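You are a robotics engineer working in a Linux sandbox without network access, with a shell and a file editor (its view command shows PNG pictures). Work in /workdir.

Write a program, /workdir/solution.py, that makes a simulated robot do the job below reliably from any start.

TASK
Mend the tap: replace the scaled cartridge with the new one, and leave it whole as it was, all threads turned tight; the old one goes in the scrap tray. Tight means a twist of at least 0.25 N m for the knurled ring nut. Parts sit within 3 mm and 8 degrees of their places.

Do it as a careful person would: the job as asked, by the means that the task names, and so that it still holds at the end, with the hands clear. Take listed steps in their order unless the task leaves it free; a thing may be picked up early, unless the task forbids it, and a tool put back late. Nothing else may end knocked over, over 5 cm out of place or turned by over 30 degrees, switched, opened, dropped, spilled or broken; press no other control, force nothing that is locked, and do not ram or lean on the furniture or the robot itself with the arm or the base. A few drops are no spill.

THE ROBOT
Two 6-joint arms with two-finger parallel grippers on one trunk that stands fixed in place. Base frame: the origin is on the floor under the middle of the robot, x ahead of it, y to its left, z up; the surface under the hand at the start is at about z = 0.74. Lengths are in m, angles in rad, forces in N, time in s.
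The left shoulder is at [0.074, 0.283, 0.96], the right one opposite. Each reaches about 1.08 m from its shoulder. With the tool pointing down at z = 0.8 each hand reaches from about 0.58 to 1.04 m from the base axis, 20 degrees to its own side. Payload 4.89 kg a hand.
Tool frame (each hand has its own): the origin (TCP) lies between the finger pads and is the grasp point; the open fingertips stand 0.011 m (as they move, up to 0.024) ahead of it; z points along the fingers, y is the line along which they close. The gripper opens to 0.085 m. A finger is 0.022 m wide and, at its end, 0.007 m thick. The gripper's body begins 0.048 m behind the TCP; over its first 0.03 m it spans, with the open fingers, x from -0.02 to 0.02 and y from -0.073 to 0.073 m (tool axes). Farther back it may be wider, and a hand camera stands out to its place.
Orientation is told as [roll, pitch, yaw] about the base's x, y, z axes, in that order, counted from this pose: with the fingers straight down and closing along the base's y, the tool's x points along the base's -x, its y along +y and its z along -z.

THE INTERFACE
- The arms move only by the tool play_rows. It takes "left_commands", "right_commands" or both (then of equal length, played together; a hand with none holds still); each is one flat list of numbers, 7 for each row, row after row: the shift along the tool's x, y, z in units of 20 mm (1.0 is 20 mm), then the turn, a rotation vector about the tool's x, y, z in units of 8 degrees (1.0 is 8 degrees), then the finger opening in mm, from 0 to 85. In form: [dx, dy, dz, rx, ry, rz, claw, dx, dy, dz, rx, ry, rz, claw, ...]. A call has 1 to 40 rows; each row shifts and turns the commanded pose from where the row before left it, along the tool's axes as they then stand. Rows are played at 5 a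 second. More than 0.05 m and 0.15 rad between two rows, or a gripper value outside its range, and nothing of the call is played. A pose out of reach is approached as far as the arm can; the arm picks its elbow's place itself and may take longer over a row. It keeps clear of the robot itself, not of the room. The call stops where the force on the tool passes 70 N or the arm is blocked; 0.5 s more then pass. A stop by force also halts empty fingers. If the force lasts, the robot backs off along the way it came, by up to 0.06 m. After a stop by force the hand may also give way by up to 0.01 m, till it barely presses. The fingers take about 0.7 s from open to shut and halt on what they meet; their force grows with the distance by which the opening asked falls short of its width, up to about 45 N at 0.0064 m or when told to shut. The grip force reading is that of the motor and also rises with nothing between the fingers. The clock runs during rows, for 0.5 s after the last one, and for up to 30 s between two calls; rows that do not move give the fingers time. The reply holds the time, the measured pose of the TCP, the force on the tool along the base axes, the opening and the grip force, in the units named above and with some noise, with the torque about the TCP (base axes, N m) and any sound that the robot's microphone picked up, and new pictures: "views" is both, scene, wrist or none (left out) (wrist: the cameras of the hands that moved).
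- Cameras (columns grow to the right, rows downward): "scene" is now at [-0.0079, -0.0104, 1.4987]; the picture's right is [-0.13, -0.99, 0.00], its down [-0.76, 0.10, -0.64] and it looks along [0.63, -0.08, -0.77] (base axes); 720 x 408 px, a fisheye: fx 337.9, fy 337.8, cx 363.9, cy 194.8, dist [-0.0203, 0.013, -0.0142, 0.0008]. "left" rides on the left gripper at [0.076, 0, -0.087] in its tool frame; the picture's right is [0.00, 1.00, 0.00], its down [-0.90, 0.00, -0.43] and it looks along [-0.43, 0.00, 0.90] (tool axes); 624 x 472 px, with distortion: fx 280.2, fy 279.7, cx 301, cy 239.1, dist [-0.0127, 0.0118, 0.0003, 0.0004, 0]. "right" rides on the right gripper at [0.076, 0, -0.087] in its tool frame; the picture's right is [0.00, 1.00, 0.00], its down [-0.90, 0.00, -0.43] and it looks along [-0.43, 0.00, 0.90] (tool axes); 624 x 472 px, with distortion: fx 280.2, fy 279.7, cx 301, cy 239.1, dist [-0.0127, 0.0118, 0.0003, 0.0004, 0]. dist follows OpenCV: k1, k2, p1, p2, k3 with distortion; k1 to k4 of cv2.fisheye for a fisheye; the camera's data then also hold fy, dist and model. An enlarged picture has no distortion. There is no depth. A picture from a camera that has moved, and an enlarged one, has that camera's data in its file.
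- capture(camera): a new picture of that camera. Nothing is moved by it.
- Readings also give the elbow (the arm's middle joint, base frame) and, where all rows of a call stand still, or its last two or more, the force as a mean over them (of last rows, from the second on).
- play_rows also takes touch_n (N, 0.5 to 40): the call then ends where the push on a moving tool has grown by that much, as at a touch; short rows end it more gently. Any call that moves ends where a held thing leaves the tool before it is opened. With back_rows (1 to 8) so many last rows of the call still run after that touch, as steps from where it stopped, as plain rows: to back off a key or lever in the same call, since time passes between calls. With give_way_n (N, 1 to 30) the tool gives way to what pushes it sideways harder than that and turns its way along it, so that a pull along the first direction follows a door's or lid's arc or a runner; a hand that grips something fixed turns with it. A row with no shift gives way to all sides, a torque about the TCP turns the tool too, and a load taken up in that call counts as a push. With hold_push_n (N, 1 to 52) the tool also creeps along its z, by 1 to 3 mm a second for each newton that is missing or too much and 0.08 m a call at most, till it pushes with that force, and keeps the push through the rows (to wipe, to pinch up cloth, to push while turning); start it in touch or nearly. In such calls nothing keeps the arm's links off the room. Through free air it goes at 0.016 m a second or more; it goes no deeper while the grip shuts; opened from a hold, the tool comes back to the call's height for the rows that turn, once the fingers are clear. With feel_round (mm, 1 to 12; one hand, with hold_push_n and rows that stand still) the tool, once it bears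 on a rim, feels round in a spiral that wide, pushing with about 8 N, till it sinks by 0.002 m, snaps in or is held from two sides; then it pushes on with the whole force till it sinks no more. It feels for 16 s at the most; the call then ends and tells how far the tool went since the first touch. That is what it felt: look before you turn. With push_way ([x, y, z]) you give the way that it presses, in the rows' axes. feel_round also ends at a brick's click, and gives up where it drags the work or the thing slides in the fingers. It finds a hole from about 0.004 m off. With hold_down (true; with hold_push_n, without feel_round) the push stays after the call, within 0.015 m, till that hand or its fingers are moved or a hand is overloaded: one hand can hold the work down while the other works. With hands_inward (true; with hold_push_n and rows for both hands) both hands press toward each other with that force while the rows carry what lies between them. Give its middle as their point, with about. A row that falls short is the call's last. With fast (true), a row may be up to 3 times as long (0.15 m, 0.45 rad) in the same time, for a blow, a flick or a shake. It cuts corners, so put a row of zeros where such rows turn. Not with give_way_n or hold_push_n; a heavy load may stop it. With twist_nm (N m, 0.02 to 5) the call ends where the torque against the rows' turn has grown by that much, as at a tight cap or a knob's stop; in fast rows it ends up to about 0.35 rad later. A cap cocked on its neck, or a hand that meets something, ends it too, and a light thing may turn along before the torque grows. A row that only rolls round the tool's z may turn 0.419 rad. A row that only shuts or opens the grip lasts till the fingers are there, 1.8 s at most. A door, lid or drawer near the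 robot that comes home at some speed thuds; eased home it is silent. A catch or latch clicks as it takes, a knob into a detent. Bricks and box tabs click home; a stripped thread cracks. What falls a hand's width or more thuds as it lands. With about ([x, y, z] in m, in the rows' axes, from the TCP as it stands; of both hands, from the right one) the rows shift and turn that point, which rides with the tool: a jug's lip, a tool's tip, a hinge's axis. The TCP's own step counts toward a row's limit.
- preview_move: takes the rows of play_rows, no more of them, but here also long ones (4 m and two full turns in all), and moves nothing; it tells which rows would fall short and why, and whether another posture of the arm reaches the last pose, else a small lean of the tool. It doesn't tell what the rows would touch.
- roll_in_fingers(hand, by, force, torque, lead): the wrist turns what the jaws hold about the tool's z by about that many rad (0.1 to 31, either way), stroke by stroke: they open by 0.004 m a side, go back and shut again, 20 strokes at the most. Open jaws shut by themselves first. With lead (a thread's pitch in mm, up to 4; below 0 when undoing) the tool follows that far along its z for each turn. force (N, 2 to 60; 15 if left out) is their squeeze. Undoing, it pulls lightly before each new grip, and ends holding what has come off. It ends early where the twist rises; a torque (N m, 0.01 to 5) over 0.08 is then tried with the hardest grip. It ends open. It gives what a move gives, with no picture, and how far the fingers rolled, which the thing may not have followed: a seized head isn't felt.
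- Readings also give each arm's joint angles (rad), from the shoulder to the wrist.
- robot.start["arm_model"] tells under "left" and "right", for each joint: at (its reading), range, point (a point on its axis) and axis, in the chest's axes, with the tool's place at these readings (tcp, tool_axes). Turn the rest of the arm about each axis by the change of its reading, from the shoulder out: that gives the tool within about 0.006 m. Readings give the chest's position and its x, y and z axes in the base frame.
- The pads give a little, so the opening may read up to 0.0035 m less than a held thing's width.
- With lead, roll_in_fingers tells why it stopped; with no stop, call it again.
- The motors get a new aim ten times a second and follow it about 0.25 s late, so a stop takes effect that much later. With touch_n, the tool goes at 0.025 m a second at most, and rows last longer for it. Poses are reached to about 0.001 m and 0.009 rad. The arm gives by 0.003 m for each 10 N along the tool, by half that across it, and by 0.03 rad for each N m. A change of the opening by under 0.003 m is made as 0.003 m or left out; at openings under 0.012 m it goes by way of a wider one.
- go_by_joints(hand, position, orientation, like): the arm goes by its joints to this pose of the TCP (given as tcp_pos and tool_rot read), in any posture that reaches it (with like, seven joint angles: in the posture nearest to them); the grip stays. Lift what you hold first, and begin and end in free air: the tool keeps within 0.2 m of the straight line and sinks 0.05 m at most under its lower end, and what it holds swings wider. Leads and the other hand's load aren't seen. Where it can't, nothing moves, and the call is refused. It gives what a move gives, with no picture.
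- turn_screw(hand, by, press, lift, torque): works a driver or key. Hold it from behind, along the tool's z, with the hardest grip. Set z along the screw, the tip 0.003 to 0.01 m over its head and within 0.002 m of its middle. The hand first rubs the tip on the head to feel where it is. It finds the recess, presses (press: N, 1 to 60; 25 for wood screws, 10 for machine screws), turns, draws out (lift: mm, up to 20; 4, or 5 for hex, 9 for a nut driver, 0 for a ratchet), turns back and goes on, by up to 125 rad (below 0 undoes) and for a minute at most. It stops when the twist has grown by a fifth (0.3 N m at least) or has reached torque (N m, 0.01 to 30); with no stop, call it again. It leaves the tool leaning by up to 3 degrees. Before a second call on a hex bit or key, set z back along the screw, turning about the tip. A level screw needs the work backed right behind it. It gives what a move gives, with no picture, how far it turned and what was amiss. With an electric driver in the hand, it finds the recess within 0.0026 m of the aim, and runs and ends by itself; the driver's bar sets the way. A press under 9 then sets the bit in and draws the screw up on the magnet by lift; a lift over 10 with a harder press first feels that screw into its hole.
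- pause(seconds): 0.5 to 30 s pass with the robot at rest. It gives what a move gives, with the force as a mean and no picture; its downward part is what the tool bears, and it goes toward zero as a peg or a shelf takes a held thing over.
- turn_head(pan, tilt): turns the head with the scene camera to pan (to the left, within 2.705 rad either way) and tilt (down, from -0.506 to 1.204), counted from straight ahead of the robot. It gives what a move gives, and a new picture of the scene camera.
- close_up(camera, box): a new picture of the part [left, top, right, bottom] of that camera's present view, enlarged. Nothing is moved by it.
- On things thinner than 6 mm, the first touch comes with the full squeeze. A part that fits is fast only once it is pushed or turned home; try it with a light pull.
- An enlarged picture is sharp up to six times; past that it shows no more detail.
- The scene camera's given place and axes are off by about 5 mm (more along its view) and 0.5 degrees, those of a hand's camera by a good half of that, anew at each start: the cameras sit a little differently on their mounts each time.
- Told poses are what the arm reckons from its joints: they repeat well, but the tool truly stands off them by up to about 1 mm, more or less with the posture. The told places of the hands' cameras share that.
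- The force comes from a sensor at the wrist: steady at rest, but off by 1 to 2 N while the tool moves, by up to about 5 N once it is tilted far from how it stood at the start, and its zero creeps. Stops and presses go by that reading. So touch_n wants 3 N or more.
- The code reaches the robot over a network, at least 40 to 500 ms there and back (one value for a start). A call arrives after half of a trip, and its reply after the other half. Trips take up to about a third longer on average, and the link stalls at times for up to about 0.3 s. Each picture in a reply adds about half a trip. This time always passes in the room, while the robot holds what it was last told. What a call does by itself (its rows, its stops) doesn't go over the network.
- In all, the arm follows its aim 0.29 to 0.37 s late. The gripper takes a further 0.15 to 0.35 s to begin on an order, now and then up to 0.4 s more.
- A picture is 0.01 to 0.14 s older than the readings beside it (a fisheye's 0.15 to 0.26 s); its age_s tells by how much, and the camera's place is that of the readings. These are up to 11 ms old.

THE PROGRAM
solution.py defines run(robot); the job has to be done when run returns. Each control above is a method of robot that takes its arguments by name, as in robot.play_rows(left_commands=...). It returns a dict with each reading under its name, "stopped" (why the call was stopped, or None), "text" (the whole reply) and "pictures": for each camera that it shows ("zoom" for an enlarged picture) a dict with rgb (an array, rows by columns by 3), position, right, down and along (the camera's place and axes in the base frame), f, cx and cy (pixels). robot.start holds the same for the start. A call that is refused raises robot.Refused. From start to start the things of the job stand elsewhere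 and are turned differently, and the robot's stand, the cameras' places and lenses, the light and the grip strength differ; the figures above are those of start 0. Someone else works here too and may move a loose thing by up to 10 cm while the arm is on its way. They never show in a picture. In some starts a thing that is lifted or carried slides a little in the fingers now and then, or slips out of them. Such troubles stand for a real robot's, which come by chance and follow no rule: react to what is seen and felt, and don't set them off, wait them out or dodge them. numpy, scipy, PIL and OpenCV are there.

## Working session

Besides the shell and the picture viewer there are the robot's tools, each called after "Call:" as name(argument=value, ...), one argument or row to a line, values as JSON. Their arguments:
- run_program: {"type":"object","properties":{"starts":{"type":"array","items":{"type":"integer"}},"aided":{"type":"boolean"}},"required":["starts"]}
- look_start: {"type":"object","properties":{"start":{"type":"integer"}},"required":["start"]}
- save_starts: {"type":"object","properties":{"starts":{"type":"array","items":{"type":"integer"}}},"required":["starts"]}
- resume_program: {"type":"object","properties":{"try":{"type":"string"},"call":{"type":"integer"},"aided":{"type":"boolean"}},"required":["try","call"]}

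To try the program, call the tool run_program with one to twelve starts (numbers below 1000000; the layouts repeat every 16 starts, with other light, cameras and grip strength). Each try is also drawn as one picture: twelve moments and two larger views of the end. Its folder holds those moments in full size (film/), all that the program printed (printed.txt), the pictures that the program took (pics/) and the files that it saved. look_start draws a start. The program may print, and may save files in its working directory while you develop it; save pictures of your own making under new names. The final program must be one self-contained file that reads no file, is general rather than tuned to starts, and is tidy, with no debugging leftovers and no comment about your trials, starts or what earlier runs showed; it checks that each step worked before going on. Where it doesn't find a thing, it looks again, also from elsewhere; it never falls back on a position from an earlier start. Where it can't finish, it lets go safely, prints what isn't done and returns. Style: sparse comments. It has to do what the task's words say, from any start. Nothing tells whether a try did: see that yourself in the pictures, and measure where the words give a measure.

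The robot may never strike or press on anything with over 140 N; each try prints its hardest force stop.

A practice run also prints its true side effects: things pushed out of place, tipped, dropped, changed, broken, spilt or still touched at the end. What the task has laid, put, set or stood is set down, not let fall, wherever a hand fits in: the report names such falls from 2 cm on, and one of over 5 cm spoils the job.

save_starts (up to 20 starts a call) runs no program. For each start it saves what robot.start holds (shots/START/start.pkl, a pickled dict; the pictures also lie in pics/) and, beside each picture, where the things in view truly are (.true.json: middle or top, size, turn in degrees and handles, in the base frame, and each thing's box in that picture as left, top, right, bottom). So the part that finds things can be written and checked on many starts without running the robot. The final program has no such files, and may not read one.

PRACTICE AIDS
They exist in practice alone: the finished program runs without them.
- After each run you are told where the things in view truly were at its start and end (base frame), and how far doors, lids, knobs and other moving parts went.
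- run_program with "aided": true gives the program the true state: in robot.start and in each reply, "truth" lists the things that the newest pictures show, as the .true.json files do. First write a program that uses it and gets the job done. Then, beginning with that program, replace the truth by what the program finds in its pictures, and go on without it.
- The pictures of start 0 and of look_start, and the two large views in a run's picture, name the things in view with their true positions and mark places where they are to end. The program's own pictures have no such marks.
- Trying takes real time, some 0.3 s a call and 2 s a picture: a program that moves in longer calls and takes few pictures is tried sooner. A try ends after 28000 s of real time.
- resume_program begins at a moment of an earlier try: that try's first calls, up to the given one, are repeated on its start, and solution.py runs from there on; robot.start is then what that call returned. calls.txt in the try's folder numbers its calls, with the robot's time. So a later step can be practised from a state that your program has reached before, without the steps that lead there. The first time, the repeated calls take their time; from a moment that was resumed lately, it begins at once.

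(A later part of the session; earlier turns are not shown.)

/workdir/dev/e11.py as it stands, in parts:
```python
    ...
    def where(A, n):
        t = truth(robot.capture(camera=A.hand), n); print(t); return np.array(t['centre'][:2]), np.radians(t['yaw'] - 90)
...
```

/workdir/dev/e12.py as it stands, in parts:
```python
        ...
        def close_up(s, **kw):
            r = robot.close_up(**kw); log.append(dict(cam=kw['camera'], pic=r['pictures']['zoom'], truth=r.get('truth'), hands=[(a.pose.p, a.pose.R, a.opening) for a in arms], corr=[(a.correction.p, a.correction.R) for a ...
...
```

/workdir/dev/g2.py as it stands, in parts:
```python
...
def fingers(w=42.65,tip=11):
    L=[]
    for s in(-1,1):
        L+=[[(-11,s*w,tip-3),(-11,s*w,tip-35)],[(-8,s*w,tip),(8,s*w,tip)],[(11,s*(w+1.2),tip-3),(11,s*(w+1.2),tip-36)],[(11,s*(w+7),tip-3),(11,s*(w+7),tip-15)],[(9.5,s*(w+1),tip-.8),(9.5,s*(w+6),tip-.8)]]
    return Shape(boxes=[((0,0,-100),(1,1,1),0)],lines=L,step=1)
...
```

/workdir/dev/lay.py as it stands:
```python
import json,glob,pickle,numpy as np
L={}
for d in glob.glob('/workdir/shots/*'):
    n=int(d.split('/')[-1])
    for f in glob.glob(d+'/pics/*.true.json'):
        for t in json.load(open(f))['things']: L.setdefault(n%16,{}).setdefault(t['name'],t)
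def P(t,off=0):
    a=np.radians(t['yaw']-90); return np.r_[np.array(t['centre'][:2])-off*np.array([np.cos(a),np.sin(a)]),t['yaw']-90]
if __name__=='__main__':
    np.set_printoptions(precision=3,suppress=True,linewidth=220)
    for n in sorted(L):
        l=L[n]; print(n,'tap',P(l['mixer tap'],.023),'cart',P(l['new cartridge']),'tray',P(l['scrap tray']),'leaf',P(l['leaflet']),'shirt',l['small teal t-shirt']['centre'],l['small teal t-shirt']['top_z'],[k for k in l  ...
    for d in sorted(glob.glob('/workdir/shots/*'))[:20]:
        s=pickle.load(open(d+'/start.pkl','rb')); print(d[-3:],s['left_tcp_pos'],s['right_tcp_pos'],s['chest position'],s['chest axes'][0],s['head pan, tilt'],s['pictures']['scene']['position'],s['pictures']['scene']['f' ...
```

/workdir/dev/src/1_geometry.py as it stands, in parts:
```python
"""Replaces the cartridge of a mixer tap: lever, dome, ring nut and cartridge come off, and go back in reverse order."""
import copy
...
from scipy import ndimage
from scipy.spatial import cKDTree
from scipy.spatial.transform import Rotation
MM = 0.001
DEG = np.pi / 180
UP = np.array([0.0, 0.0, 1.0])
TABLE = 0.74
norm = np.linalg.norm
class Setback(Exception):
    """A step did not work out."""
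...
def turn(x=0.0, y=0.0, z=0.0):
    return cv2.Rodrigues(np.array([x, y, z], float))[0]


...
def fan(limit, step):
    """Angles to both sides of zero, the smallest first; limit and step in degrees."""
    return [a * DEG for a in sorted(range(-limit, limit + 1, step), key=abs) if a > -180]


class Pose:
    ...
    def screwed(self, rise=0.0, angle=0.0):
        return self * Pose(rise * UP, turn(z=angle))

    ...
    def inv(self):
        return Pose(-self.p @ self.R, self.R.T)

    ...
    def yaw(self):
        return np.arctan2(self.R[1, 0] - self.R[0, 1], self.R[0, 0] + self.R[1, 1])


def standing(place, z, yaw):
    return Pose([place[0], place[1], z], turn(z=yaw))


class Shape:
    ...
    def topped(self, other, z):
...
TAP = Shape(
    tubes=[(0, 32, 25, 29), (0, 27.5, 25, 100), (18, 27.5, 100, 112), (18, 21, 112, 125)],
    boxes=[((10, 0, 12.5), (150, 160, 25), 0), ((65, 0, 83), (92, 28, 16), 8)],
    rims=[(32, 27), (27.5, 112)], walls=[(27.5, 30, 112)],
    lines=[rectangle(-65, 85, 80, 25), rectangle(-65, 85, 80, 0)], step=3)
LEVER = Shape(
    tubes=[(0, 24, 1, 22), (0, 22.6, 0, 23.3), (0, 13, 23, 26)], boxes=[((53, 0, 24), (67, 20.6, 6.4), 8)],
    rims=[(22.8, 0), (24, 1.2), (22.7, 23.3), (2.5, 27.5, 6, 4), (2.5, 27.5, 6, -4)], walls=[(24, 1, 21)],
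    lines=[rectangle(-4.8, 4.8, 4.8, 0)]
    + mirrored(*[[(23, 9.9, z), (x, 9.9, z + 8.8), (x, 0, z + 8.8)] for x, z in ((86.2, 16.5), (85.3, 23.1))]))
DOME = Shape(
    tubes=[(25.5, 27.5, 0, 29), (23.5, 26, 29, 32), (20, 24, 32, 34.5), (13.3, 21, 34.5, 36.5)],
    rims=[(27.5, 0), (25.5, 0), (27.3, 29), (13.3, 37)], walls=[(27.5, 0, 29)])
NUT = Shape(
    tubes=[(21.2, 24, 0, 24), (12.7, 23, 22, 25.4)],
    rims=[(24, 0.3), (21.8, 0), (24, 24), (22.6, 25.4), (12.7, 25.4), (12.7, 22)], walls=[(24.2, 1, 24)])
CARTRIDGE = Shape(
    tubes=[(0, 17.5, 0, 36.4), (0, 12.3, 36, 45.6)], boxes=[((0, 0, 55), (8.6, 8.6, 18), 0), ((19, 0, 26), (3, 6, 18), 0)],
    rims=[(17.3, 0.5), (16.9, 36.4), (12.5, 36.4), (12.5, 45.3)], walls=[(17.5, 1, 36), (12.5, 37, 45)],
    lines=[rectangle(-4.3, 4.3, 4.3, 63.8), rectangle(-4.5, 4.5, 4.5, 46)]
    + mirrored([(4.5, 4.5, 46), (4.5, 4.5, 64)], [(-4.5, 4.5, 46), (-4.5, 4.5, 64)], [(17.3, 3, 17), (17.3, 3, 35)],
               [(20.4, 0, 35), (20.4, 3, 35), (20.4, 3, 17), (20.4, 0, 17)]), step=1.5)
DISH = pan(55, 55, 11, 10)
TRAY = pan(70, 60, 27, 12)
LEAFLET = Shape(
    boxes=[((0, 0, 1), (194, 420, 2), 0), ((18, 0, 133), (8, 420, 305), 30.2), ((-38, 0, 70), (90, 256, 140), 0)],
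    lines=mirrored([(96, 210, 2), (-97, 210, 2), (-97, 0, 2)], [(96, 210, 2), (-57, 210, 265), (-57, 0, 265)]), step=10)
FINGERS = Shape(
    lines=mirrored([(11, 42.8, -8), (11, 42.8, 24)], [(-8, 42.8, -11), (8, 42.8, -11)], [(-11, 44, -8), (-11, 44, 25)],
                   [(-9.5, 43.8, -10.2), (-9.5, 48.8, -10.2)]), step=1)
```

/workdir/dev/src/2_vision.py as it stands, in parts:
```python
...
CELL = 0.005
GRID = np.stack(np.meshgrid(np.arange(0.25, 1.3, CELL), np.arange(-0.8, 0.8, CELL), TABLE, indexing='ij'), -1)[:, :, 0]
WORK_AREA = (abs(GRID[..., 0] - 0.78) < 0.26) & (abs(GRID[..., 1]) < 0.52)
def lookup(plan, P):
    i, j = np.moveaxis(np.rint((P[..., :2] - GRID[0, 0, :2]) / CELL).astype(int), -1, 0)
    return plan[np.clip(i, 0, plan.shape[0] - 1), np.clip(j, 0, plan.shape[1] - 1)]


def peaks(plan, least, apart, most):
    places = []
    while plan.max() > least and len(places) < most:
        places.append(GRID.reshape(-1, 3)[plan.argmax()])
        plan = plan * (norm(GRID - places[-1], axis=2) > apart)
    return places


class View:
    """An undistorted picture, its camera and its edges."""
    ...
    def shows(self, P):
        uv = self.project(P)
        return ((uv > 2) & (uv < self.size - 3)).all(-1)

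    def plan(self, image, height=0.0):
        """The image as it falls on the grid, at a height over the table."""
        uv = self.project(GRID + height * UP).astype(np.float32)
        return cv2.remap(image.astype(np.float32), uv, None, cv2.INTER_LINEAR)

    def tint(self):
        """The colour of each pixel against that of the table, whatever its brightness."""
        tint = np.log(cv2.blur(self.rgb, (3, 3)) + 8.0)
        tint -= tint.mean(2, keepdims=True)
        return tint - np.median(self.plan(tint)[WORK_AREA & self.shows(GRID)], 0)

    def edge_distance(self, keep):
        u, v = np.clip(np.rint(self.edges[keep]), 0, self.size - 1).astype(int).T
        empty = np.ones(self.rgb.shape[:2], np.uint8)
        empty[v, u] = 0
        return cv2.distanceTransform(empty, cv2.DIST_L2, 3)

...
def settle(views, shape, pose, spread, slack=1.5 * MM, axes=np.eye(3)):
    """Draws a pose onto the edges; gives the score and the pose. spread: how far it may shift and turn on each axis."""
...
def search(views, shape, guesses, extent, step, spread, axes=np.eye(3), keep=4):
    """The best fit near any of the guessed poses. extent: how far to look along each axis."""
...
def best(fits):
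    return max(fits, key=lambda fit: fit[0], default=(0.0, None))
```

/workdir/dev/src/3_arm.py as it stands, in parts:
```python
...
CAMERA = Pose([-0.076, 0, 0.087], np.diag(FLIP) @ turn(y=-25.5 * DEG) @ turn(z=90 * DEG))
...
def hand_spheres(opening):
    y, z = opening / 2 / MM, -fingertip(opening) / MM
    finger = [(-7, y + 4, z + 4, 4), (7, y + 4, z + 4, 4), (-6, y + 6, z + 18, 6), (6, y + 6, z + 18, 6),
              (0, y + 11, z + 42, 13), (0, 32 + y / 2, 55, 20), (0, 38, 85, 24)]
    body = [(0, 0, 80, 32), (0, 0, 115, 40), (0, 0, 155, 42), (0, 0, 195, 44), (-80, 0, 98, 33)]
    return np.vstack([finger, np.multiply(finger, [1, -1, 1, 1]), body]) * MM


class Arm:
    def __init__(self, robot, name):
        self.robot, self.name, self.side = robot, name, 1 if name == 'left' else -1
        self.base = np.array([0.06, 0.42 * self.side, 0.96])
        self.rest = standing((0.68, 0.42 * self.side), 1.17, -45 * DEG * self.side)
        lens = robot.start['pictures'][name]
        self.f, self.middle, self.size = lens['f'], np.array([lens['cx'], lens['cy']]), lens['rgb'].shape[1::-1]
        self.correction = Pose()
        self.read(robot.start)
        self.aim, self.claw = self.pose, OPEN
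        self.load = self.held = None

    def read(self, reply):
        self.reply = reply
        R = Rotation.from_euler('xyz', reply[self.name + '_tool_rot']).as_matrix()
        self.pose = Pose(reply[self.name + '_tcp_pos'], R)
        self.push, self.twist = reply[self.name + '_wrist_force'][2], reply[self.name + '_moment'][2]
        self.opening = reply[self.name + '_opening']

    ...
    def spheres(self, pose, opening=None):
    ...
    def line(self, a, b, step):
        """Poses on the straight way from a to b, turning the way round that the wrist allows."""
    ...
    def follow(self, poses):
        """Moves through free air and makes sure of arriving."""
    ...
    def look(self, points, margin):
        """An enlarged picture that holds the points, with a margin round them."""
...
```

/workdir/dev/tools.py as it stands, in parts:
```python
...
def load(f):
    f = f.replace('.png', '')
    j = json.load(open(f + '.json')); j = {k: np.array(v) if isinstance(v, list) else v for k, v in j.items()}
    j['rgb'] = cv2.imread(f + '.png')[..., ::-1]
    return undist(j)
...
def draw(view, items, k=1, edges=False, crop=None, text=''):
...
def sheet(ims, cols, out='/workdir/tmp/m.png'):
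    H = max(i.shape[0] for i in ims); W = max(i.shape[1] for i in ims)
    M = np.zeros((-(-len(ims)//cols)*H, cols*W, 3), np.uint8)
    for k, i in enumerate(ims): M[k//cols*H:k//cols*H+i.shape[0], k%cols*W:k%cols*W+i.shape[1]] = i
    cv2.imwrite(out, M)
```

Call:
run_program(
  starts=[15,8,0,1,18,3,4,5],
  aided=true,
)

```text
start 15: the program ran to its end; ended at 11 s after 9 calls; force stops 0; side effects: none; picture: runs/018_start15/film.png
truly, at the start (base frame, m): mixer tap middle [0.848, 0.04, 0.802], turned 104.0 degrees; new cartridge middle [0.8, 0.237, 0.776], turned 100.0 degrees; chrome dome middle [0.826, 0.035, 0.871], turned 104.0 degrees; tap lever middle [0.856, 0.042, 0.906], turned 104.0 degrees; tap scrap top [0.929, -0.165, 0.744], turned 124.0 degrees; leaflet middle [0.528, 0.211, 0.873], turned 79.0 degrees; small teal t-shirt middle [0.547, -0.171, 0.777], its own corners (two of the hem, then the upper outer ends) [[0.477, -0.172, 0.742], [0.531, -0.173, 0.741], [0.574, -0.266, 0.741], [0.487, -0.09, 0.745]], the middle of its top edge [0.638, -0.178, 0.741], 20% lying open
truly, at the end (base frame, m): mixer tap middle [0.848, 0.04, 0.802], turned 104.0 degrees; new cartridge middle [0.8, 0.237, 0.776], turned 100.0 degrees; chrome dome middle [0.826, 0.035, 0.871], turned 104.0 degrees; tap lever middle [0.856, 0.042, 0.906], turned 104.0 degrees; tap scrap top [0.929, -0.165, 0.744], turned 124.0 degrees; leaflet middle [0.528, 0.211, 0.873], turned 79.0 degrees
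True [-0.3 -1.8  0.4] [ 0.   -0.   -0.07] -1.005294372894658 [-0.218, 0.274, 0.0, 1.19, 1.468, 1.571, -1.005] [0.1739, 0.4378, 1.3689] [0.17171576 0.44478325 1.36930475 0.068     ]
True [-3.1  2.1  0. ] [0.   0.   0.15] 1.006223389482921 [-0.218, 0.276, 0.0, 1.185, 1.459, 1.569, -1.007] [0.1739, -0.438, 1.3688] [ 0.17269219 -0.44510795  1.36901719  0.068     ]

start 8: the program ran to its end; ended at 8 s after 8 calls; force stops 0; side effects: none; picture: runs/018_start8/film.png
truly, at the start (base frame, m): mixer tap middle [0.764, 0.146, 0.802], turned 61.0 degrees; new cartridge middle [0.769, 0.372, 0.776], turned 77.0 degrees; chrome dome middle [0.744, 0.157, 0.871], turned 61.0 degrees; tap lever middle [0.771, 0.142, 0.906], turned 61.0 degrees; tap scrap top [0.715, -0.088, 0.744], turned 81.0 degrees; small teal t-shirt middle [0.497, -0.071, 0.777], its own corners (two of the hem, then the upper outer ends) [[0.427, -0.072, 0.742], [0.481, -0.073, 0.741], [0.524, -0.166, 0.741], [0.437, 0.01, 0.745]], the middle of its top edge [0.588, -0.078, 0.741], 20% lying open; leaflet middle [0.503, 0.291, 0.873], turned 94.0 degrees; scrap tray middle [0.715, -0.088, 0.754], turned 81.0 degrees
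truly, at the end (base frame, m): mixer tap middle [0.764, 0.146, 0.802], turned 61.0 degrees; new cartridge middle [0.769, 0.372, 0.776], turned 77.0 degrees; chrome dome middle [0.744, 0.157, 0.871], turned 61.0 degrees; tap lever middle [0.771, 0.142, 0.906], turned 61.0 degrees; tap scrap top [0.715, -0.088, 0.744], turned 81.0 degrees; leaflet middle [0.503, 0.291, 0.873], turned 94.0 degrees; white spares dish middle [0.767, 0.372, 0.746], turned 77.0 degrees
True [3.  0.1 1.5] [0.   0.   0.13] -1.0017627797733188 [-0.218, 0.279, 0.0, 1.176, 1.45, 1.571, -1.002] [0.1759, 0.439, 1.3679] [0.17457993 0.44535473 1.36847714 0.068     ]
True [ 0.3 -0.5  1.6] [ 0.   -0.   -0.14] 1.0063298600428399 [-0.22, 0.278, 0.0, 1.183, 1.459, 1.566, -1.007] [0.175, -0.438, 1.369] [ 0.17346362 -0.44529208  1.36879251  0.068     ]

start 0: the program ran to its end; ended at 9 s after 10 calls; force stops 0; side effects: none; picture: runs/018_start0/film.png
truly, at the start (base frame, m): mixer tap middle [0.794, 0.075, 0.802], turned 116.0 degrees; new cartridge middle [0.794, 0.323, 0.776], turned 74.0 degrees; chrome dome middle [0.773, 0.065, 0.871], turned 116.0 degrees; tap lever middle [0.802, 0.079, 0.906], turned 116.0 degrees; tap scrap top [0.671, -0.234, 0.744], turned 95.0 degrees; small teal t-shirt middle [0.497, -0.121, 0.777], its own corners (two of the hem, then the upper outer ends) [[0.427, -0.122, 0.742], [0.481, -0.123, 0.741], [0.524, -0.216, 0.741], [0.437, -0.04, 0.745]], the middle of its top edge [0.588, -0.128, 0.741], 20% lying open; leaflet middle [0.511, 0.208, 0.873], turned 92.0 degrees; scrap tray middle [0.671, -0.234, 0.754], turned 95.0 degrees; white spares dish middle [0.793, 0.323, 0.746], turned 74.0 degrees
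truly, at the end (base frame, m): mixer tap middle [0.794, 0.075, 0.802], turned 116.0 degrees; new cartridge middle [0.794, 0.323, 0.776], turned 74.0 degrees; chrome dome middle [0.773, 0.065, 0.871], turned 116.0 degrees; tap lever middle [0.802, 0.079, 0.906], turned 116.0 degrees; tap scrap top [0.671, -0.234, 0.744], turned 95.0 degrees; leaflet middle [0.511, 0.208, 0.873], turned 92.0 degrees
True [-3.1  0.3  1.9] [ 0.   -0.   -0.03] -1.0014249000899795 [-0.218, 0.278, 0.0, 1.18, 1.456, 1.573, -1.002] [0.1752, 0.438, 1.369] [0.17394876 0.44517387 1.36866484 0.068     ]
True [3.7 1.6 2.2] [0.   0.   0.06] 1.0016591474299827 [-0.216, 0.272, 0.0, 1.189, 1.464, 1.571, -1.002] [0.173, -0.438, 1.369] [ 0.17173027 -0.44459334  1.36931224  0.068     ]

start 1: the program ran to its end; ended at 9 s after 9 calls; force stops 0; side effects: none; picture: runs/018_start1/film.png
truly, at the start (base frame, m): mixer tap middle [0.858, 0.012, 0.802], turned 94.0 degrees; new cartridge middle [0.833, 0.237, 0.776], turned 80.0 degrees; chrome dome middle [0.835, 0.01, 0.871], turned 94.0 degrees; tap lever middle [0.866, 0.013, 0.906], turned 94.0 degrees; tap scrap top [0.781, -0.265, 0.744], turned 113.0 degrees; leaflet middle [0.501, 0.142, 0.873], turned 90.0 degrees; small teal t-shirt middle [0.547, -0.221, 0.777], its own corners (two of the hem, then the upper outer ends) [[0.477, -0.222, 0.742], [0.531, -0.223, 0.741], [0.574, -0.316, 0.741], [0.487, -0.14, 0.745]], the middle of its top edge [0.638, -0.228, 0.741], 20% lying open; white spares dish middle [0.832, 0.237, 0.746], turned 80.0 degrees
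truly, at the end (base frame, m): mixer tap middle [0.858, 0.012, 0.802], turned 94.0 degrees; new cartridge middle [0.833, 0.237, 0.776], turned 80.0 degrees; chrome dome middle [0.835, 0.01, 0.871], turned 94.0 degrees; tap lever middle [0.866, 0.013, 0.906], turned 94.0 degrees; tap scrap top [0.781, -0.265, 0.744], turned 113.0 degrees
True [ 1.1 -0.8  4.7] [0.  0.  0.1] -1.0045105218268908 [-0.22, 0.274, 0.0, 1.187, 1.461, 1.569, -1.004] [0.1739, 0.438, 1.3691] [0.17273114 0.4451506  1.36900383 0.068     ]
True [ 0.7 -0.1 -2.9] [ 0.    0.   -0.04] 1.0009687371184817 [-0.216, 0.276, 0.0, 1.185, 1.463, 1.576, -1.002] [0.1738, -0.4379, 1.3691] [ 0.17312208 -0.44493573  1.36890904  0.068     ]

start 18: the program ran to its end; ended at 10 s after 9 calls; force stops 0; side effects: none; picture: runs/018_start18/film.png
truly, at the start (base frame, m): mixer tap middle [0.807, -0.046, 0.802], turned 85.0 degrees; new cartridge middle [0.734, 0.188, 0.776], turned 73.0 degrees; chrome dome middle [0.784, -0.044, 0.871], turned 85.0 degrees; tap lever middle [0.815, -0.047, 0.906], turned 85.0 degrees; tap scrap top [0.682, -0.253, 0.744], turned 98.0 degrees; leaflet middle [0.457, 0.154, 0.873], turned 106.0 degrees; scrap tray middle [0.682, -0.253, 0.754], turned 98.0 degrees; small teal t-shirt middle [0.447, -0.221, 0.777], its own corners (two of the hem, then the upper outer ends) [[0.377, -0.222, 0.742], [0.432, -0.223, 0.741], [0.474, -0.315, 0.741], [0.387, -0.14, 0.745]], the middle of its top edge [0.538, -0.228, 0.741], 20% lying open; white spares dish middle [0.733, 0.189, 0.746], turned 73.0 degrees
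truly, at the end (base frame, m): mixer tap middle [0.807, -0.046, 0.802], turned 85.0 degrees; new cartridge middle [0.734, 0.188, 0.776], turned 73.0 degrees; chrome dome middle [0.784, -0.044, 0.871], turned 85.0 degrees; tap lever middle [0.815, -0.047, 0.906], turned 85.0 degrees; tap scrap top [0.682, -0.253, 0.744], turned 98.0 degrees
True [-0.  -0.1  1.3] [0.   0.   0.05] -1.0001524068310035 [-0.216, 0.278, 0.0, 1.18, 1.456, 1.571, -1.0] [0.1751, 0.4381, 1.3691] [0.17380948 0.44499095 1.36871488 0.068     ]
True [ 3.2  1.3 -0.7] [0.   0.01 0.09] 1.005833291195844 [-0.218, 0.278, 0.0, 1.18, 1.454, 1.569, -1.005] [0.176, -0.4389, 1.3692] [ 0.17384221 -0.44531747  1.36868567  0.068     ]

start 3: the program ran to its end; ended at 10 s after 8 calls; force stops 0; side effects: none; picture: runs/018_start3/film.png
truly, at the start (base frame, m): mixer tap middle [0.7, 0.125, 0.802], turned 69.0 degrees; new cartridge middle [0.657, 0.359, 0.776], turned 70.0 degrees; chrome dome middle [0.679, 0.133, 0.871], turned 69.0 degrees; tap lever middle [0.708, 0.122, 0.906], turned 69.0 degrees; tap scrap top [0.692, -0.179, 0.744], turned 75.0 degrees; scrap tray middle [0.692, -0.179, 0.754], turned 75.0 degrees; leaflet middle [0.406, 0.329, 0.873], turned 87.0 degrees; white spares dish middle [0.656, 0.36, 0.746], turned 70.0 degrees; small teal t-shirt middle [0.397, -0.071, 0.777], its own corners (two of the hem, then the upper outer ends) [[0.327, -0.072, 0.742], [0.382, -0.073, 0.741], [0.424, -0.165, 0.741], [0.337, 0.01, 0.745]], the middle of its top edge [0.488, -0.078, 0.741], 20% lying open
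truly, at the end (base frame, m): mixer tap middle [0.7, 0.125, 0.802], turned 69.0 degrees; new cartridge middle [0.657, 0.359, 0.776], turned 70.0 degrees; chrome dome middle [0.679, 0.133, 0.871], turned 69.0 degrees; tap lever middle [0.708, 0.122, 0.906], turned 69.0 degrees; tap scrap top [0.692, -0.179, 0.744], turned 75.0 degrees; white spares dish middle [0.656, 0.36, 0.746], turned 70.0 degrees; leaflet middle [0.406, 0.329, 0.873], turned 87.0 degrees
True [-0.7 -1.6  4.7] [ 0.   -0.01 -0.26] -1.0020198314921422 [-0.216, 0.276, 0.0, 1.185, 1.461, 1.574, -1.004] [0.1748, 0.4381, 1.3689] [0.17326102 0.44497281 1.36886832 0.068     ]
True [-1.9 -0.3 -0.3] [ 0.   -0.   -0.05] 1.0065282776015219 [-0.22, 0.272, 0.0, 1.19, 1.466, 1.567, -1.007] [0.1732, -0.4379, 1.3691] [ 0.17138233 -0.44485348  1.36939135  0.068     ]

start 4: the program ran to its end; ended at 8 s after 8 calls; force stops 0; side effects: none; picture: runs/018_start4/film.png
truly, at the start (base frame, m): mixer tap middle [0.742, -0.009, 0.802], turned 80.0 degrees; new cartridge middle [0.842, 0.184, 0.776], turned 121.0 degrees; chrome dome middle [0.72, -0.005, 0.871], turned 80.0 degrees; tap lever middle [0.751, -0.011, 0.906], turned 80.0 degrees; tap scrap top [0.79, -0.235, 0.744], turned 128.0 degrees; leaflet middle [0.502, 0.308, 0.873], turned 86.0 degrees; small teal t-shirt middle [0.497, -0.121, 0.777], its own corners (two of the hem, then the upper outer ends) [[0.427, -0.122, 0.742], [0.481, -0.123, 0.741], [0.524, -0.216, 0.741], [0.437, -0.04, 0.745]], the middle of its top edge [0.588, -0.128, 0.741], 20% lying open; scrap tray middle [0.79, -0.235, 0.754], turned 128.0 degrees
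truly, at the end (base frame, m): mixer tap middle [0.742, -0.009, 0.802], turned 80.0 degrees; new cartridge middle [0.842, 0.184, 0.776], turned 121.0 degrees; chrome dome middle [0.72, -0.005, 0.871], turned 80.0 degrees; tap lever middle [0.751, -0.011, 0.906], turned 80.0 degrees; tap scrap top [0.79, -0.235, 0.744], turned 128.0 degrees; leaflet middle [0.502, 0.308, 0.873], turned 86.0 degrees
True [1.7 3.1 2.2] [-0.    0.    0.06] -1.0037405784166173 [-0.22, 0.274, 0.0, 1.187, 1.461, 1.569, -1.004] [0.1738, 0.438, 1.3689] [0.17258292 0.44502692 1.36905225 0.068     ]
True [ 1.5  0.7 -3.5] [0.   0.   0.06] 1.0076140703752905 [-0.218, 0.274, 0.0, 1.187, 1.463, 1.569, -1.007] [0.1741, -0.4381, 1.3691] [ 0.17214621 -0.44491526  1.36917901  0.068     ]

start 5: the program ran to its end; ended at 10 s after 9 calls; force stops 0; side effects: none; picture: runs/018_start5/film.png
truly, at the start (base frame, m): mixer tap middle [0.876, 0.11, 0.802], turned 33.0 degrees; new cartridge middle [0.783, 0.358, 0.776], turned 112.0 degrees; chrome dome middle [0.863, 0.129, 0.871], turned 33.0 degrees; tap lever middle [0.88, 0.102, 0.906], turned 33.0 degrees; tap scrap top [0.701, -0.171, 0.744], turned 121.0 degrees; leaflet middle [0.467, 0.282, 0.873], turned 87.0 degrees; small teal t-shirt middle [0.497, -0.071, 0.777], its own corners (two of the hem, then the upper outer ends) [[0.427, -0.072, 0.742], [0.482, -0.073, 0.741], [0.524, -0.165, 0.741], [0.437, 0.01, 0.745]], the middle of its top edge [0.588, -0.078, 0.741], 20% lying open
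truly, at the end (base frame, m): mixer tap middle [0.876, 0.11, 0.802], turned 33.0 degrees; new cartridge middle [0.783, 0.358, 0.776], turned 112.0 degrees; chrome dome middle [0.863, 0.129, 0.871], turned 33.0 degrees; tap lever middle [0.88, 0.102, 0.906], turned 33.0 degrees; tap scrap top [0.701, -0.171, 0.744], turned 121.0 degrees; leaflet middle [0.467, 0.282, 0.873], turned 87.0 degrees; white spares dish middle [0.782, 0.358, 0.746], turned 112.0 degrees
True [-0.7 -2.  -0.7] [ 0.   -0.01 -0.08] -1.00420637568546 [-0.218, 0.276, 0.0, 1.187, 1.461, 1.571, -1.004] [0.174, 0.438, 1.3689] [0.17283761 0.44502026 1.36898247 0.068     ]
True [-1.8  3.2  4.2] [ 0.   -0.   -0.04] 1.0001529522582098 [-0.215, 0.278, 0.0, 1.182, 1.459, 1.573, -1.0] [0.1752, -0.4379, 1.3691] [ 0.17411833 -0.44493901  1.36863193  0.068     ]
```

```bash
cd /workdir && cat > dev/h1.py <<'EOF'
import sys,pickle,glob,cv2,numpy as np
sys.path.insert(0,'/workdir/dev'); from tools import sheet
ims=[]
for n in (15,8):
    L=pickle.load(open(f'runs/018_start{n}/shots.pkl','rb'))
    ims+=[cv2.resize(L[i]['pic']['rgb'][...,::-1],(470,470) if i==2 else (624,470)) for i in (2,3,4)]
sheet(ims,3)
EOF
python dev/h1.py
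```

```text
(no output)
```

View /workdir/tmp/m.png

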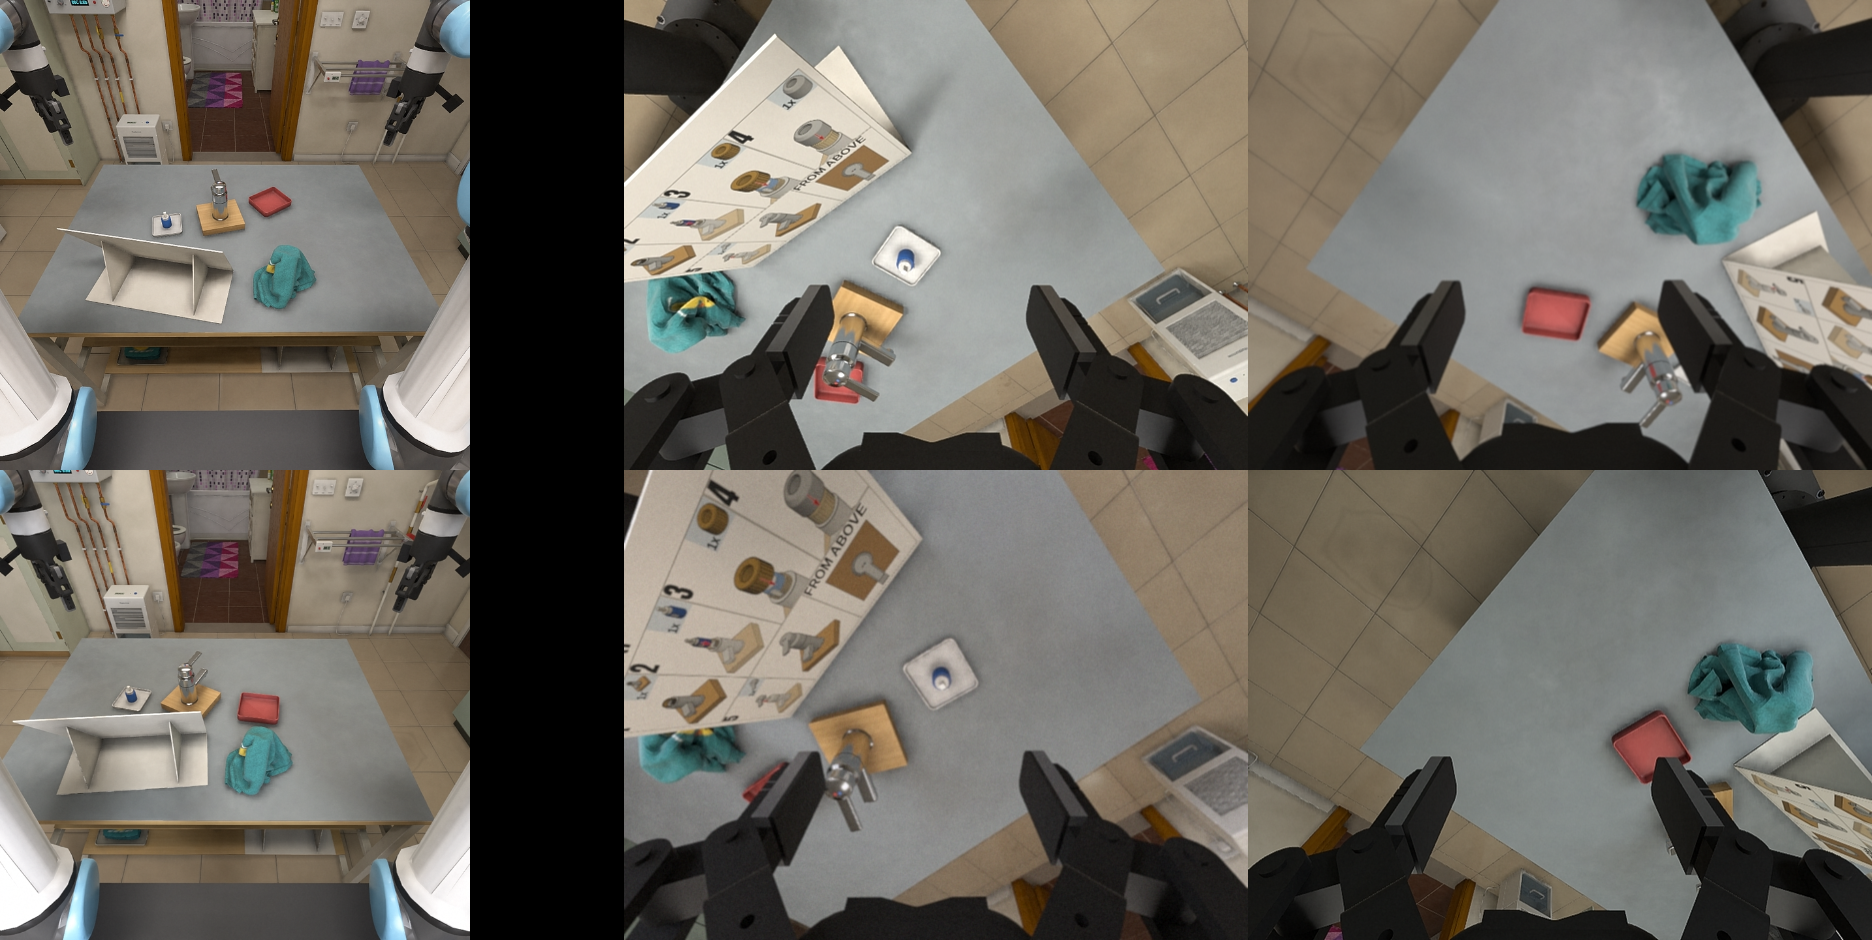

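```bash
cd /workdir/dev/src && python - <<'EOF'
s=open('3_arm.py').read()
s=s.replace("self.rest = standing((0.68, 0.42 * self.side), 1.17, -45 * DEG * self.side)","self.rest = Pose([0.69, 0.41 * self.side, 1.2], turn(z=-65 * DEG * self.side) @ turn(y=-15 * DEG))")
s=s.replace("(0, 0, 195, 44), (-80, 0, 98, 33)]","(0, 0, 195, 44), (-50, 0, 125, 24), (-82, 0, 99, 33)]")
open('3_arm.py','w').write(s)
EOF
cat > 4_bench.py <<'EOF'


# The bench: what stands where, and how the arms get about

ON_TABLE = (0.01, 0.01, 0.0001, 0.005, 0.005, 0.1)
UPRIGHT = (0.005, 0.005, 0.002, 0.01, 0.01, 0.1)
LOOSE = (0.005, 0.005, 0.005, 0.1, 0.1, 0.1)
WOOD, RED, BLUE = (0.25, 0.04, -0.29), (0.5, -0.23, -0.27), (-0.35, -0.05, 0.4)
OVER_TAP = TABLE + 0.21


class Thing:
    def __init__(self, name, shape):
        self.name, self.shape, self.pose = name, shape, None

    def distance(self, P):
        return self.shape.distance(self.pose.inv(P))


class Part(Thing):
    """Measures in mm. seat: the height of its foot when fitted; hold: that of the TCP over its foot."""

    def __init__(self, name, shape, width, height, seat, hold):
        super().__init__(name, shape)
        self.width, self.height, self.seat, self.hold = np.multiply([width, height, seat, hold], MM)
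        self.keyed = shape in (LEVER, CARTRIDGE)


class Bench:
    def __init__(self, robot):
        self.robot = robot
        self.arms = [Arm(robot, 'left'), Arm(robot, 'right')]
        self.tap, self.tray = Thing('tap', TAP), Thing('scrap tray', TRAY)
        self.dish, self.leaflet = Thing('dish', DISH), Thing('leaflet', LEAFLET)
        self.lever = Part('lever', LEVER, 47.5, 26.5, 150, 23.2)
        self.dome = Part('dome', DOME, 55, 36.8, 112, 25.3)
        self.nut = Part('ring nut', NUT, 48.3, 25.4, 114.5, 24.5)
        self.old = Part('old cartridge', CARTRIDGE, 35, 64, 100, 51)
        self.new = Part('new cartridge', CARTRIDGE, 35, 64, 100, 51)
        self.parts = [self.lever, self.dome, self.nut, self.old, self.new]
        self.restack([self.old, self.nut, self.dome, self.lever])
        self.first_views = None

    def restack(self, parts):
        self.stack, self.tap.shape = parts, TAP
        for part in parts:
            self.tap.shape = self.tap.shape.topped(part.shape, part.seat)

    def seat(self, part):
        return self.tap.pose.screwed(part.seat)

    def on_tap(self, part):
        return norm((part.pose.p - self.tap.pose.p)[:2]) < 0.025

    def other(self, arm):
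        return self.arms[arm is self.arms[0]]

    def obstacles(self, but=None):
        away = [but, *self.stack, *[arm.load for arm in self.arms]]
        return [t for t in (self.tap, self.tray, self.dish, self.leaflet, *self.parts) if t.pose and t not in away]

    # Getting about

    def gaps(self, arm, poses, opening=None, but=None):
        """For each pose, how far each bit of the arm stays from everything else; -1 where it is out of reach."""
        bodies = [arm.spheres(pose, opening) for pose in poses]
        reached = [body is not None for body in bodies]
        if not any(reached):
            return -np.ones((len(poses), 1))
        P, radius = np.split(np.array([body for body in bodies if body is not None]), [3], -1)
        other = self.other(arm).spheres(self.other(arm).aim)
        distances = [t.distance(P) for t in self.obstacles(but)] + [
            P[..., 2] - TABLE, np.hypot(lookup(self.from_clutter, P), np.maximum(P[..., 2] - TABLE - 0.13, 0)),
            (cdist(P.reshape(-1, 3), other[:, :3]) - other[:, 3]).min(1).reshape(P.shape[:2])]
        gaps = -np.ones((len(poses), P.shape[1]))
        gaps[reached] = np.min(distances, 0) - radius[..., 0]
        return gaps

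    @staticmethod
    def cramp(gaps, least=0.0):
        """How tight a squeeze each pose is; infinite where it does not fit."""
        return np.where(gaps.min(1) > least, (np.maximum(1 - gaps / 0.04, 0) ** 3).sum(1), np.inf)

    def travel(self, arm, goal):
        step = 0.03 if arm.load else 0.045
        least = min(0.0, max(-0.02, self.gaps(arm, [arm.aim]).min() - MM))
        levels = [sorted({max(0.0, TABLE + h - pose.p[2]) for h in (0, 0.13, 0.215, 0.3, 0.4)})
                  for pose in (arm.aim, goal)]
        ways = []
        for up, down in product(*levels):
            stops = [arm.aim] + [arm.aim + up * UP] * (up > 0) + [goal + down * UP] * (down > 0) + [goal]
            rows = [pose for a, b in zip(stops, stops[1:]) for pose in arm.line(a, b, step)]
            checked = [pose for a, b in zip(stops, stops[1:]) for pose in arm.line(a, b, 0.015)]
            if all(len(rows) < cost for cost, _ in ways):
                ways.append((len(rows) + 4 * self.cramp(self.gaps(arm, checked), least).sum(), rows))
        cost, rows = min(ways, key=lambda way: way[0])
        if np.isinf(cost):
            raise Setback(f'the {arm.name} arm finds no clear way')
        arm.follow(rows)

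    def withdraw(self, arm):
        if norm(arm.aim.p - arm.rest.p) > 2 * MM:
            self.travel(arm, arm.rest)

    def visit(self, arm, goal):
        self.withdraw(self.other(arm))
        self.travel(arm, goal)

    # Looking the table over

    def overview(self):
        for arm in self.arms:
            self.withdraw(arm)
        scene = View(self.robot.close_up(camera='scene', box=[170, 70, 560, 330])['pictures']['zoom'])
        views = [scene] + [arm.look(arm.pose(FINGERS.points), 1.0) for arm in self.arms]
        self.first_views = self.first_views or views
        return views

    @staticmethod
    def by_colour(views, shape, colour, size, height, turns, floor=TABLE):
        """The best fit of a shape at the patches of its colour, in whichever view shows it best."""
        likeness = sum(view.plan(np.exp(-(norm(view.tint() - colour, axis=2) / (0.55 * norm(colour))) ** 2), height)
                       for view in views)
        likeness = ndimage.gaussian_filter(likeness, size / 4 / CELL) - ndimage.gaussian_filter(likeness, size / CELL)
        return best(search([view], shape, [standing(place, floor, a) for a in turns], (0.036, 0.036, 0), 0.003, ON_TABLE)
                    for place in peaks(likeness * WORK_AREA, 0.4 * likeness[WORK_AREA].max(), 0.07, 3)
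                    for view in views if view.shows(place))

    def survey(self):
        views = self.overview()
        wanted = [(self.tap, WOOD, 0.15, 0.025, fan(180, 8)), (self.tray, RED, 0.13, 0.015, fan(90, 9))]
        if not self.new.pose:
            wanted.append((self.new, BLUE, 0.035, 0.03, fan(180, 90), TABLE + 0.004))
        for thing, *signs in wanted:
            score, pose = self.by_colour(views, thing.shape, *signs)
            for arm in self.arms:
                if score < 0.25:
                    self.visit(arm, standing((0.6, 0.15 * arm.side), 1.25, 0))
                    score, pose = self.by_colour([arm.look(arm.pose(FINGERS.points), 1.0)], thing.shape, *signs)
            if score < 0.25:
                raise Setback(f'the {thing.name} is nowhere to be seen')
            thing.pose = standing(pose.p, pose.p[2], pose.yaw)
        if not self.dish.pose:
            guesses = [standing(self.new.pose.p, TABLE, a) for a in fan(45, 9)]
            self.dish.pose = best(search([v], DISH, guesses, (0.03, 0.03, 0), 0.003, ON_TABLE) for v in views)[1]
        guesses = [standing((0.5, y), TABLE, a) for y in (-0.3, 0, 0.3) for a in fan(48, 4)]
        score, pose = search(views[:1], LEAFLET, guesses, (0.25, 0.15, 0), 0.008, UPRIGHT, keep=8)
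        self.leaflet.pose = pose if score > 0.2 else None
        self.tap_seen_by = None
        self.chart(views)

    def chart(self, views):
        """Maps the bare table, and how far each place is from clutter or the table's edge."""
        bare = np.zeros(GRID.shape[:2], bool)
        for view in views:
            plain = (norm(view.tint(), axis=2) < 0.1) & (view.edge_distance(view.strength > 0.7) > 2)
            bare |= view.plan(plain & (view.rgb.mean(2) > 55)) > 0.9
        known = np.min([thing.distance(GRID + 0.004 * UP) for thing in self.obstacles()], 0)
        patches, _ = ndimage.label(ndimage.binary_opening(bare, iterations=3) | (known < 0.035))
        table = patches == lookup(patches, self.tap.pose.p)
        self.from_clutter = ndimage.distance_transform_edt(~ndimage.binary_opening(~table, iterations=2)) * CELL
        self.bare = bare

    # Looking closely

    def viewpoint(self, arm, thing, target, z, yaws):
        """A free pose from which the hand's camera sees the target past the fingers."""
        toward = (arm.base - target) * [1, 1, 0] / norm((arm.base - target)[:2])
        ahead = Pose([0.04 if arm.load else 0, 0, 0])
        for back, rise in ((0, 0), (0.02, 0), (0, 0.05), (0.05, 0.02), (-0.04, 0.02), (0, 0.11), (0.1, 0.06),
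                           (0.16, 0.11), (0, 0.2), (0.24, 0.2)):
            poses = [standing(target + back * toward, z + rise, yaw) * ahead for yaw in yaws]
            for pose, gap in zip(poses, self.gaps(arm, poses).min(1)):
                eye = pose(CAMERA.p)
                x, y, depth = (target - eye) @ pose.R * [1, 1, -1]
                sight = np.linspace(eye, target, 25)[:-1]
                if (gap > 0.008 and -0.05 < x / depth < 0.85 and abs(y / depth) < 0.5
                        and all(t.distance(sight).min() > 0.005 for t in self.obstacles(thing))):
                    return pose
        return None

    def inspect(self, arm, thing, guesses, middle, z, yaw, extent, step, spread):
        """Finds a thing from two sides, the second time with the hand at the given yaw. middle: the point to aim at."""
        self.withdraw(self.other(arm))
        views, score, pose = [], 0.0, guesses[0]
        for turns in ((150, -150, 120, -120, 90, -90, 60, -60), (0, 30, -30, 60, -60, 100, -100, 140, -140)):
            place = self.viewpoint(arm, thing, pose(middle), z, yaw + np.multiply(turns, DEG))
            if not place:
                continue
            self.travel(arm, place)
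            views.append(arm.look(pose(thing.shape.points), 0.012 + extent[0] * (not views)))
            score, pose = search(views, thing.shape, guesses, extent, step, spread, keep=3 + len(guesses) // 8)
            if score < 0.15:
                break
            guesses = [guess + (pose(middle) - guess(middle)) for guess in guesses]
            extent, step = (0.003, 0.003, 0.003), 1.5 * MM
        fits = [settle([view], thing.shape, pose, (MM, MM, 1e-5, 0.003, 0.003, 0.02), 0.7 * MM) for view in views]
        if not fits:
            return 0.0, pose
        return min(s for s, _ in fits), pose + (np.mean([p(middle) for _, p in fits], 0) - pose(middle))

    def measure_tap(self, arm):
        top = (self.stack[-1].seat + self.stack[-1].height / 2 if self.stack else 0.115) * UP
        guesses = [self.tap.pose.screwed(angle=a) for a in fan(4, 4)]
        score, pose = self.inspect(arm, self.tap, guesses, top, OVER_TAP, self.tap.pose.yaw,
                                   (0.02, 0.02, 0), 0.002, ON_TABLE)
        if score < 0.2:
            raise Setback('the tap is not as it was last seen')
        self.tap.pose, self.tap_seen_by = standing(pose(top), TABLE, pose.yaw), arm
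EOF
sed -i 's/^from scipy.spatial import cKDTree$/from scipy.spatial import cKDTree\nfrom scipy.spatial.distance import cdist/' 1_geometry.py
cd /workdir && sed -i "s/P(l\['scrap tray'\]),'leaf'/l['tap scrap']['top'],'leaf'/" dev/lay.py && cat > dev/h2.py <<'EOF'
import sys,pickle,glob,time
sys.path.insert(0,'/workdir/dev'); from tools import *; import lay
exec(''.join(open(f).read() for f in sorted(glob.glob('/workdir/dev/src/[1-4]*.py'))))
ims=[]
bc=Bench.by_colour
def by(*a):
    r=bc(*a); print('   ',round(r[0],2),end=''); return r
Bench.by_colour=staticmethod(by)
for n in (15,8,0,1,18,3,4,5):
    L=pickle.load(open(f'runs/018_start{n}/shots.pkl','rb'))
    class R: start=pickle.load(open(f'shots/{n}/start.pkl','rb'))
    b=Bench(R); t0=time.time()
    views=[View(L[2]['pic'])]+[View(L[3+i]['pic'],Pose(*L[4]['corr'][i])) for i in (0,1)]
    b.overview=lambda:views
    b.survey(); l=lay.L[n%16]; l['tap scrap']['centre']=l['tap scrap']['top']
    print(' leaf',round(settle(views[:1],LEAFLET,b.leaflet.pose,UPRIGHT)[0],2),n,round(time.time()-t0,1),*[(np.r_[t.pose.p[:2],t.pose.yaw/DEG]-lay.P(l[k],o))*[1000,1000,1] for t,k,o in((b.tap,'mixer tap',.023),(b.tray,'tap scrap',0),(b.new,'new cartridge',.0016),(b.leaflet,'leaflet',0))])
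    ims.append(cv2.resize(draw(views[0],[(t.shape,t.pose) for t in b.obstacles()])[200:520],None,fx=.66,fy=.66))
    ims.append(cv2.applyColorMap(np.uint8(np.clip(b.from_clutter/.15,0,1)*255)[::-1,::-1],cv2.COLORMAP_JET)//np.uint8(2-b.bare[::-1,::-1,None]))
sheet(ims,4)
EOF
python dev/h2.py
```

```text
    0.38    0.74    0.41 leaf 0.77 15 14.3 [-3.58 12.59 -0.74] [-14.26  17.97 -89.56] [-6.72 11.11  3.51] [ 1.93 10.96  0.25]
    0.33    0.63    0.38 leaf 0.68 8 15.3 [-0.   -4.66  0.12] [-4.42 -0.88 90.22] [-2.4   2.22 88.98] [-5.68  0.13  0.36]
    0.34    0.77    0.35 leaf 0.72 0 16.6 [10.58 -9.83  0.37] [ -3.48  -2.9  -89.69] [  7.75 -10.67 127.45] [ 7.68 -9.15 -0.63]
    0.41    0.79    0.38 leaf 0.77 1 16.2 [ 7.49  2.44 -0.03] [ -0.46   4.39 -89.91] [ 5.62  2.33 13.97] [4.96 1.6  0.15]
    0.38    0.72    0.37 leaf 0.75 18 15.8 [ 0.41 -7.5  -0.46] [ -0.56  -5.25 -90.08] [ -4.58  -9.34 124.98] [ 0.84 -8.52  0.4 ]
    0.41    0.76    0.51 leaf 0.72 3 15.5 [24.07  1.24 -1.26] [14.22 -2.82 89.82] [  0.06   0.62 109.08] [17.91  2.73 -0.33]
    0.45    0.69    0.39 leaf 0.73 4 15.4 [16.77 -0.36 -0.22] [ -0.53  -5.47 -90.67] [16.23  0.63 57.31] [10.39  0.97  0.25]
    0.47    0.73    0.42 leaf 0.72 5 14.7 [ 3.57 -0.63 -0.14] [  0.58   0.11 -89.73] [-1.46 -3.15 -2.02] [-0.54 -3.42 -0.35]
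```

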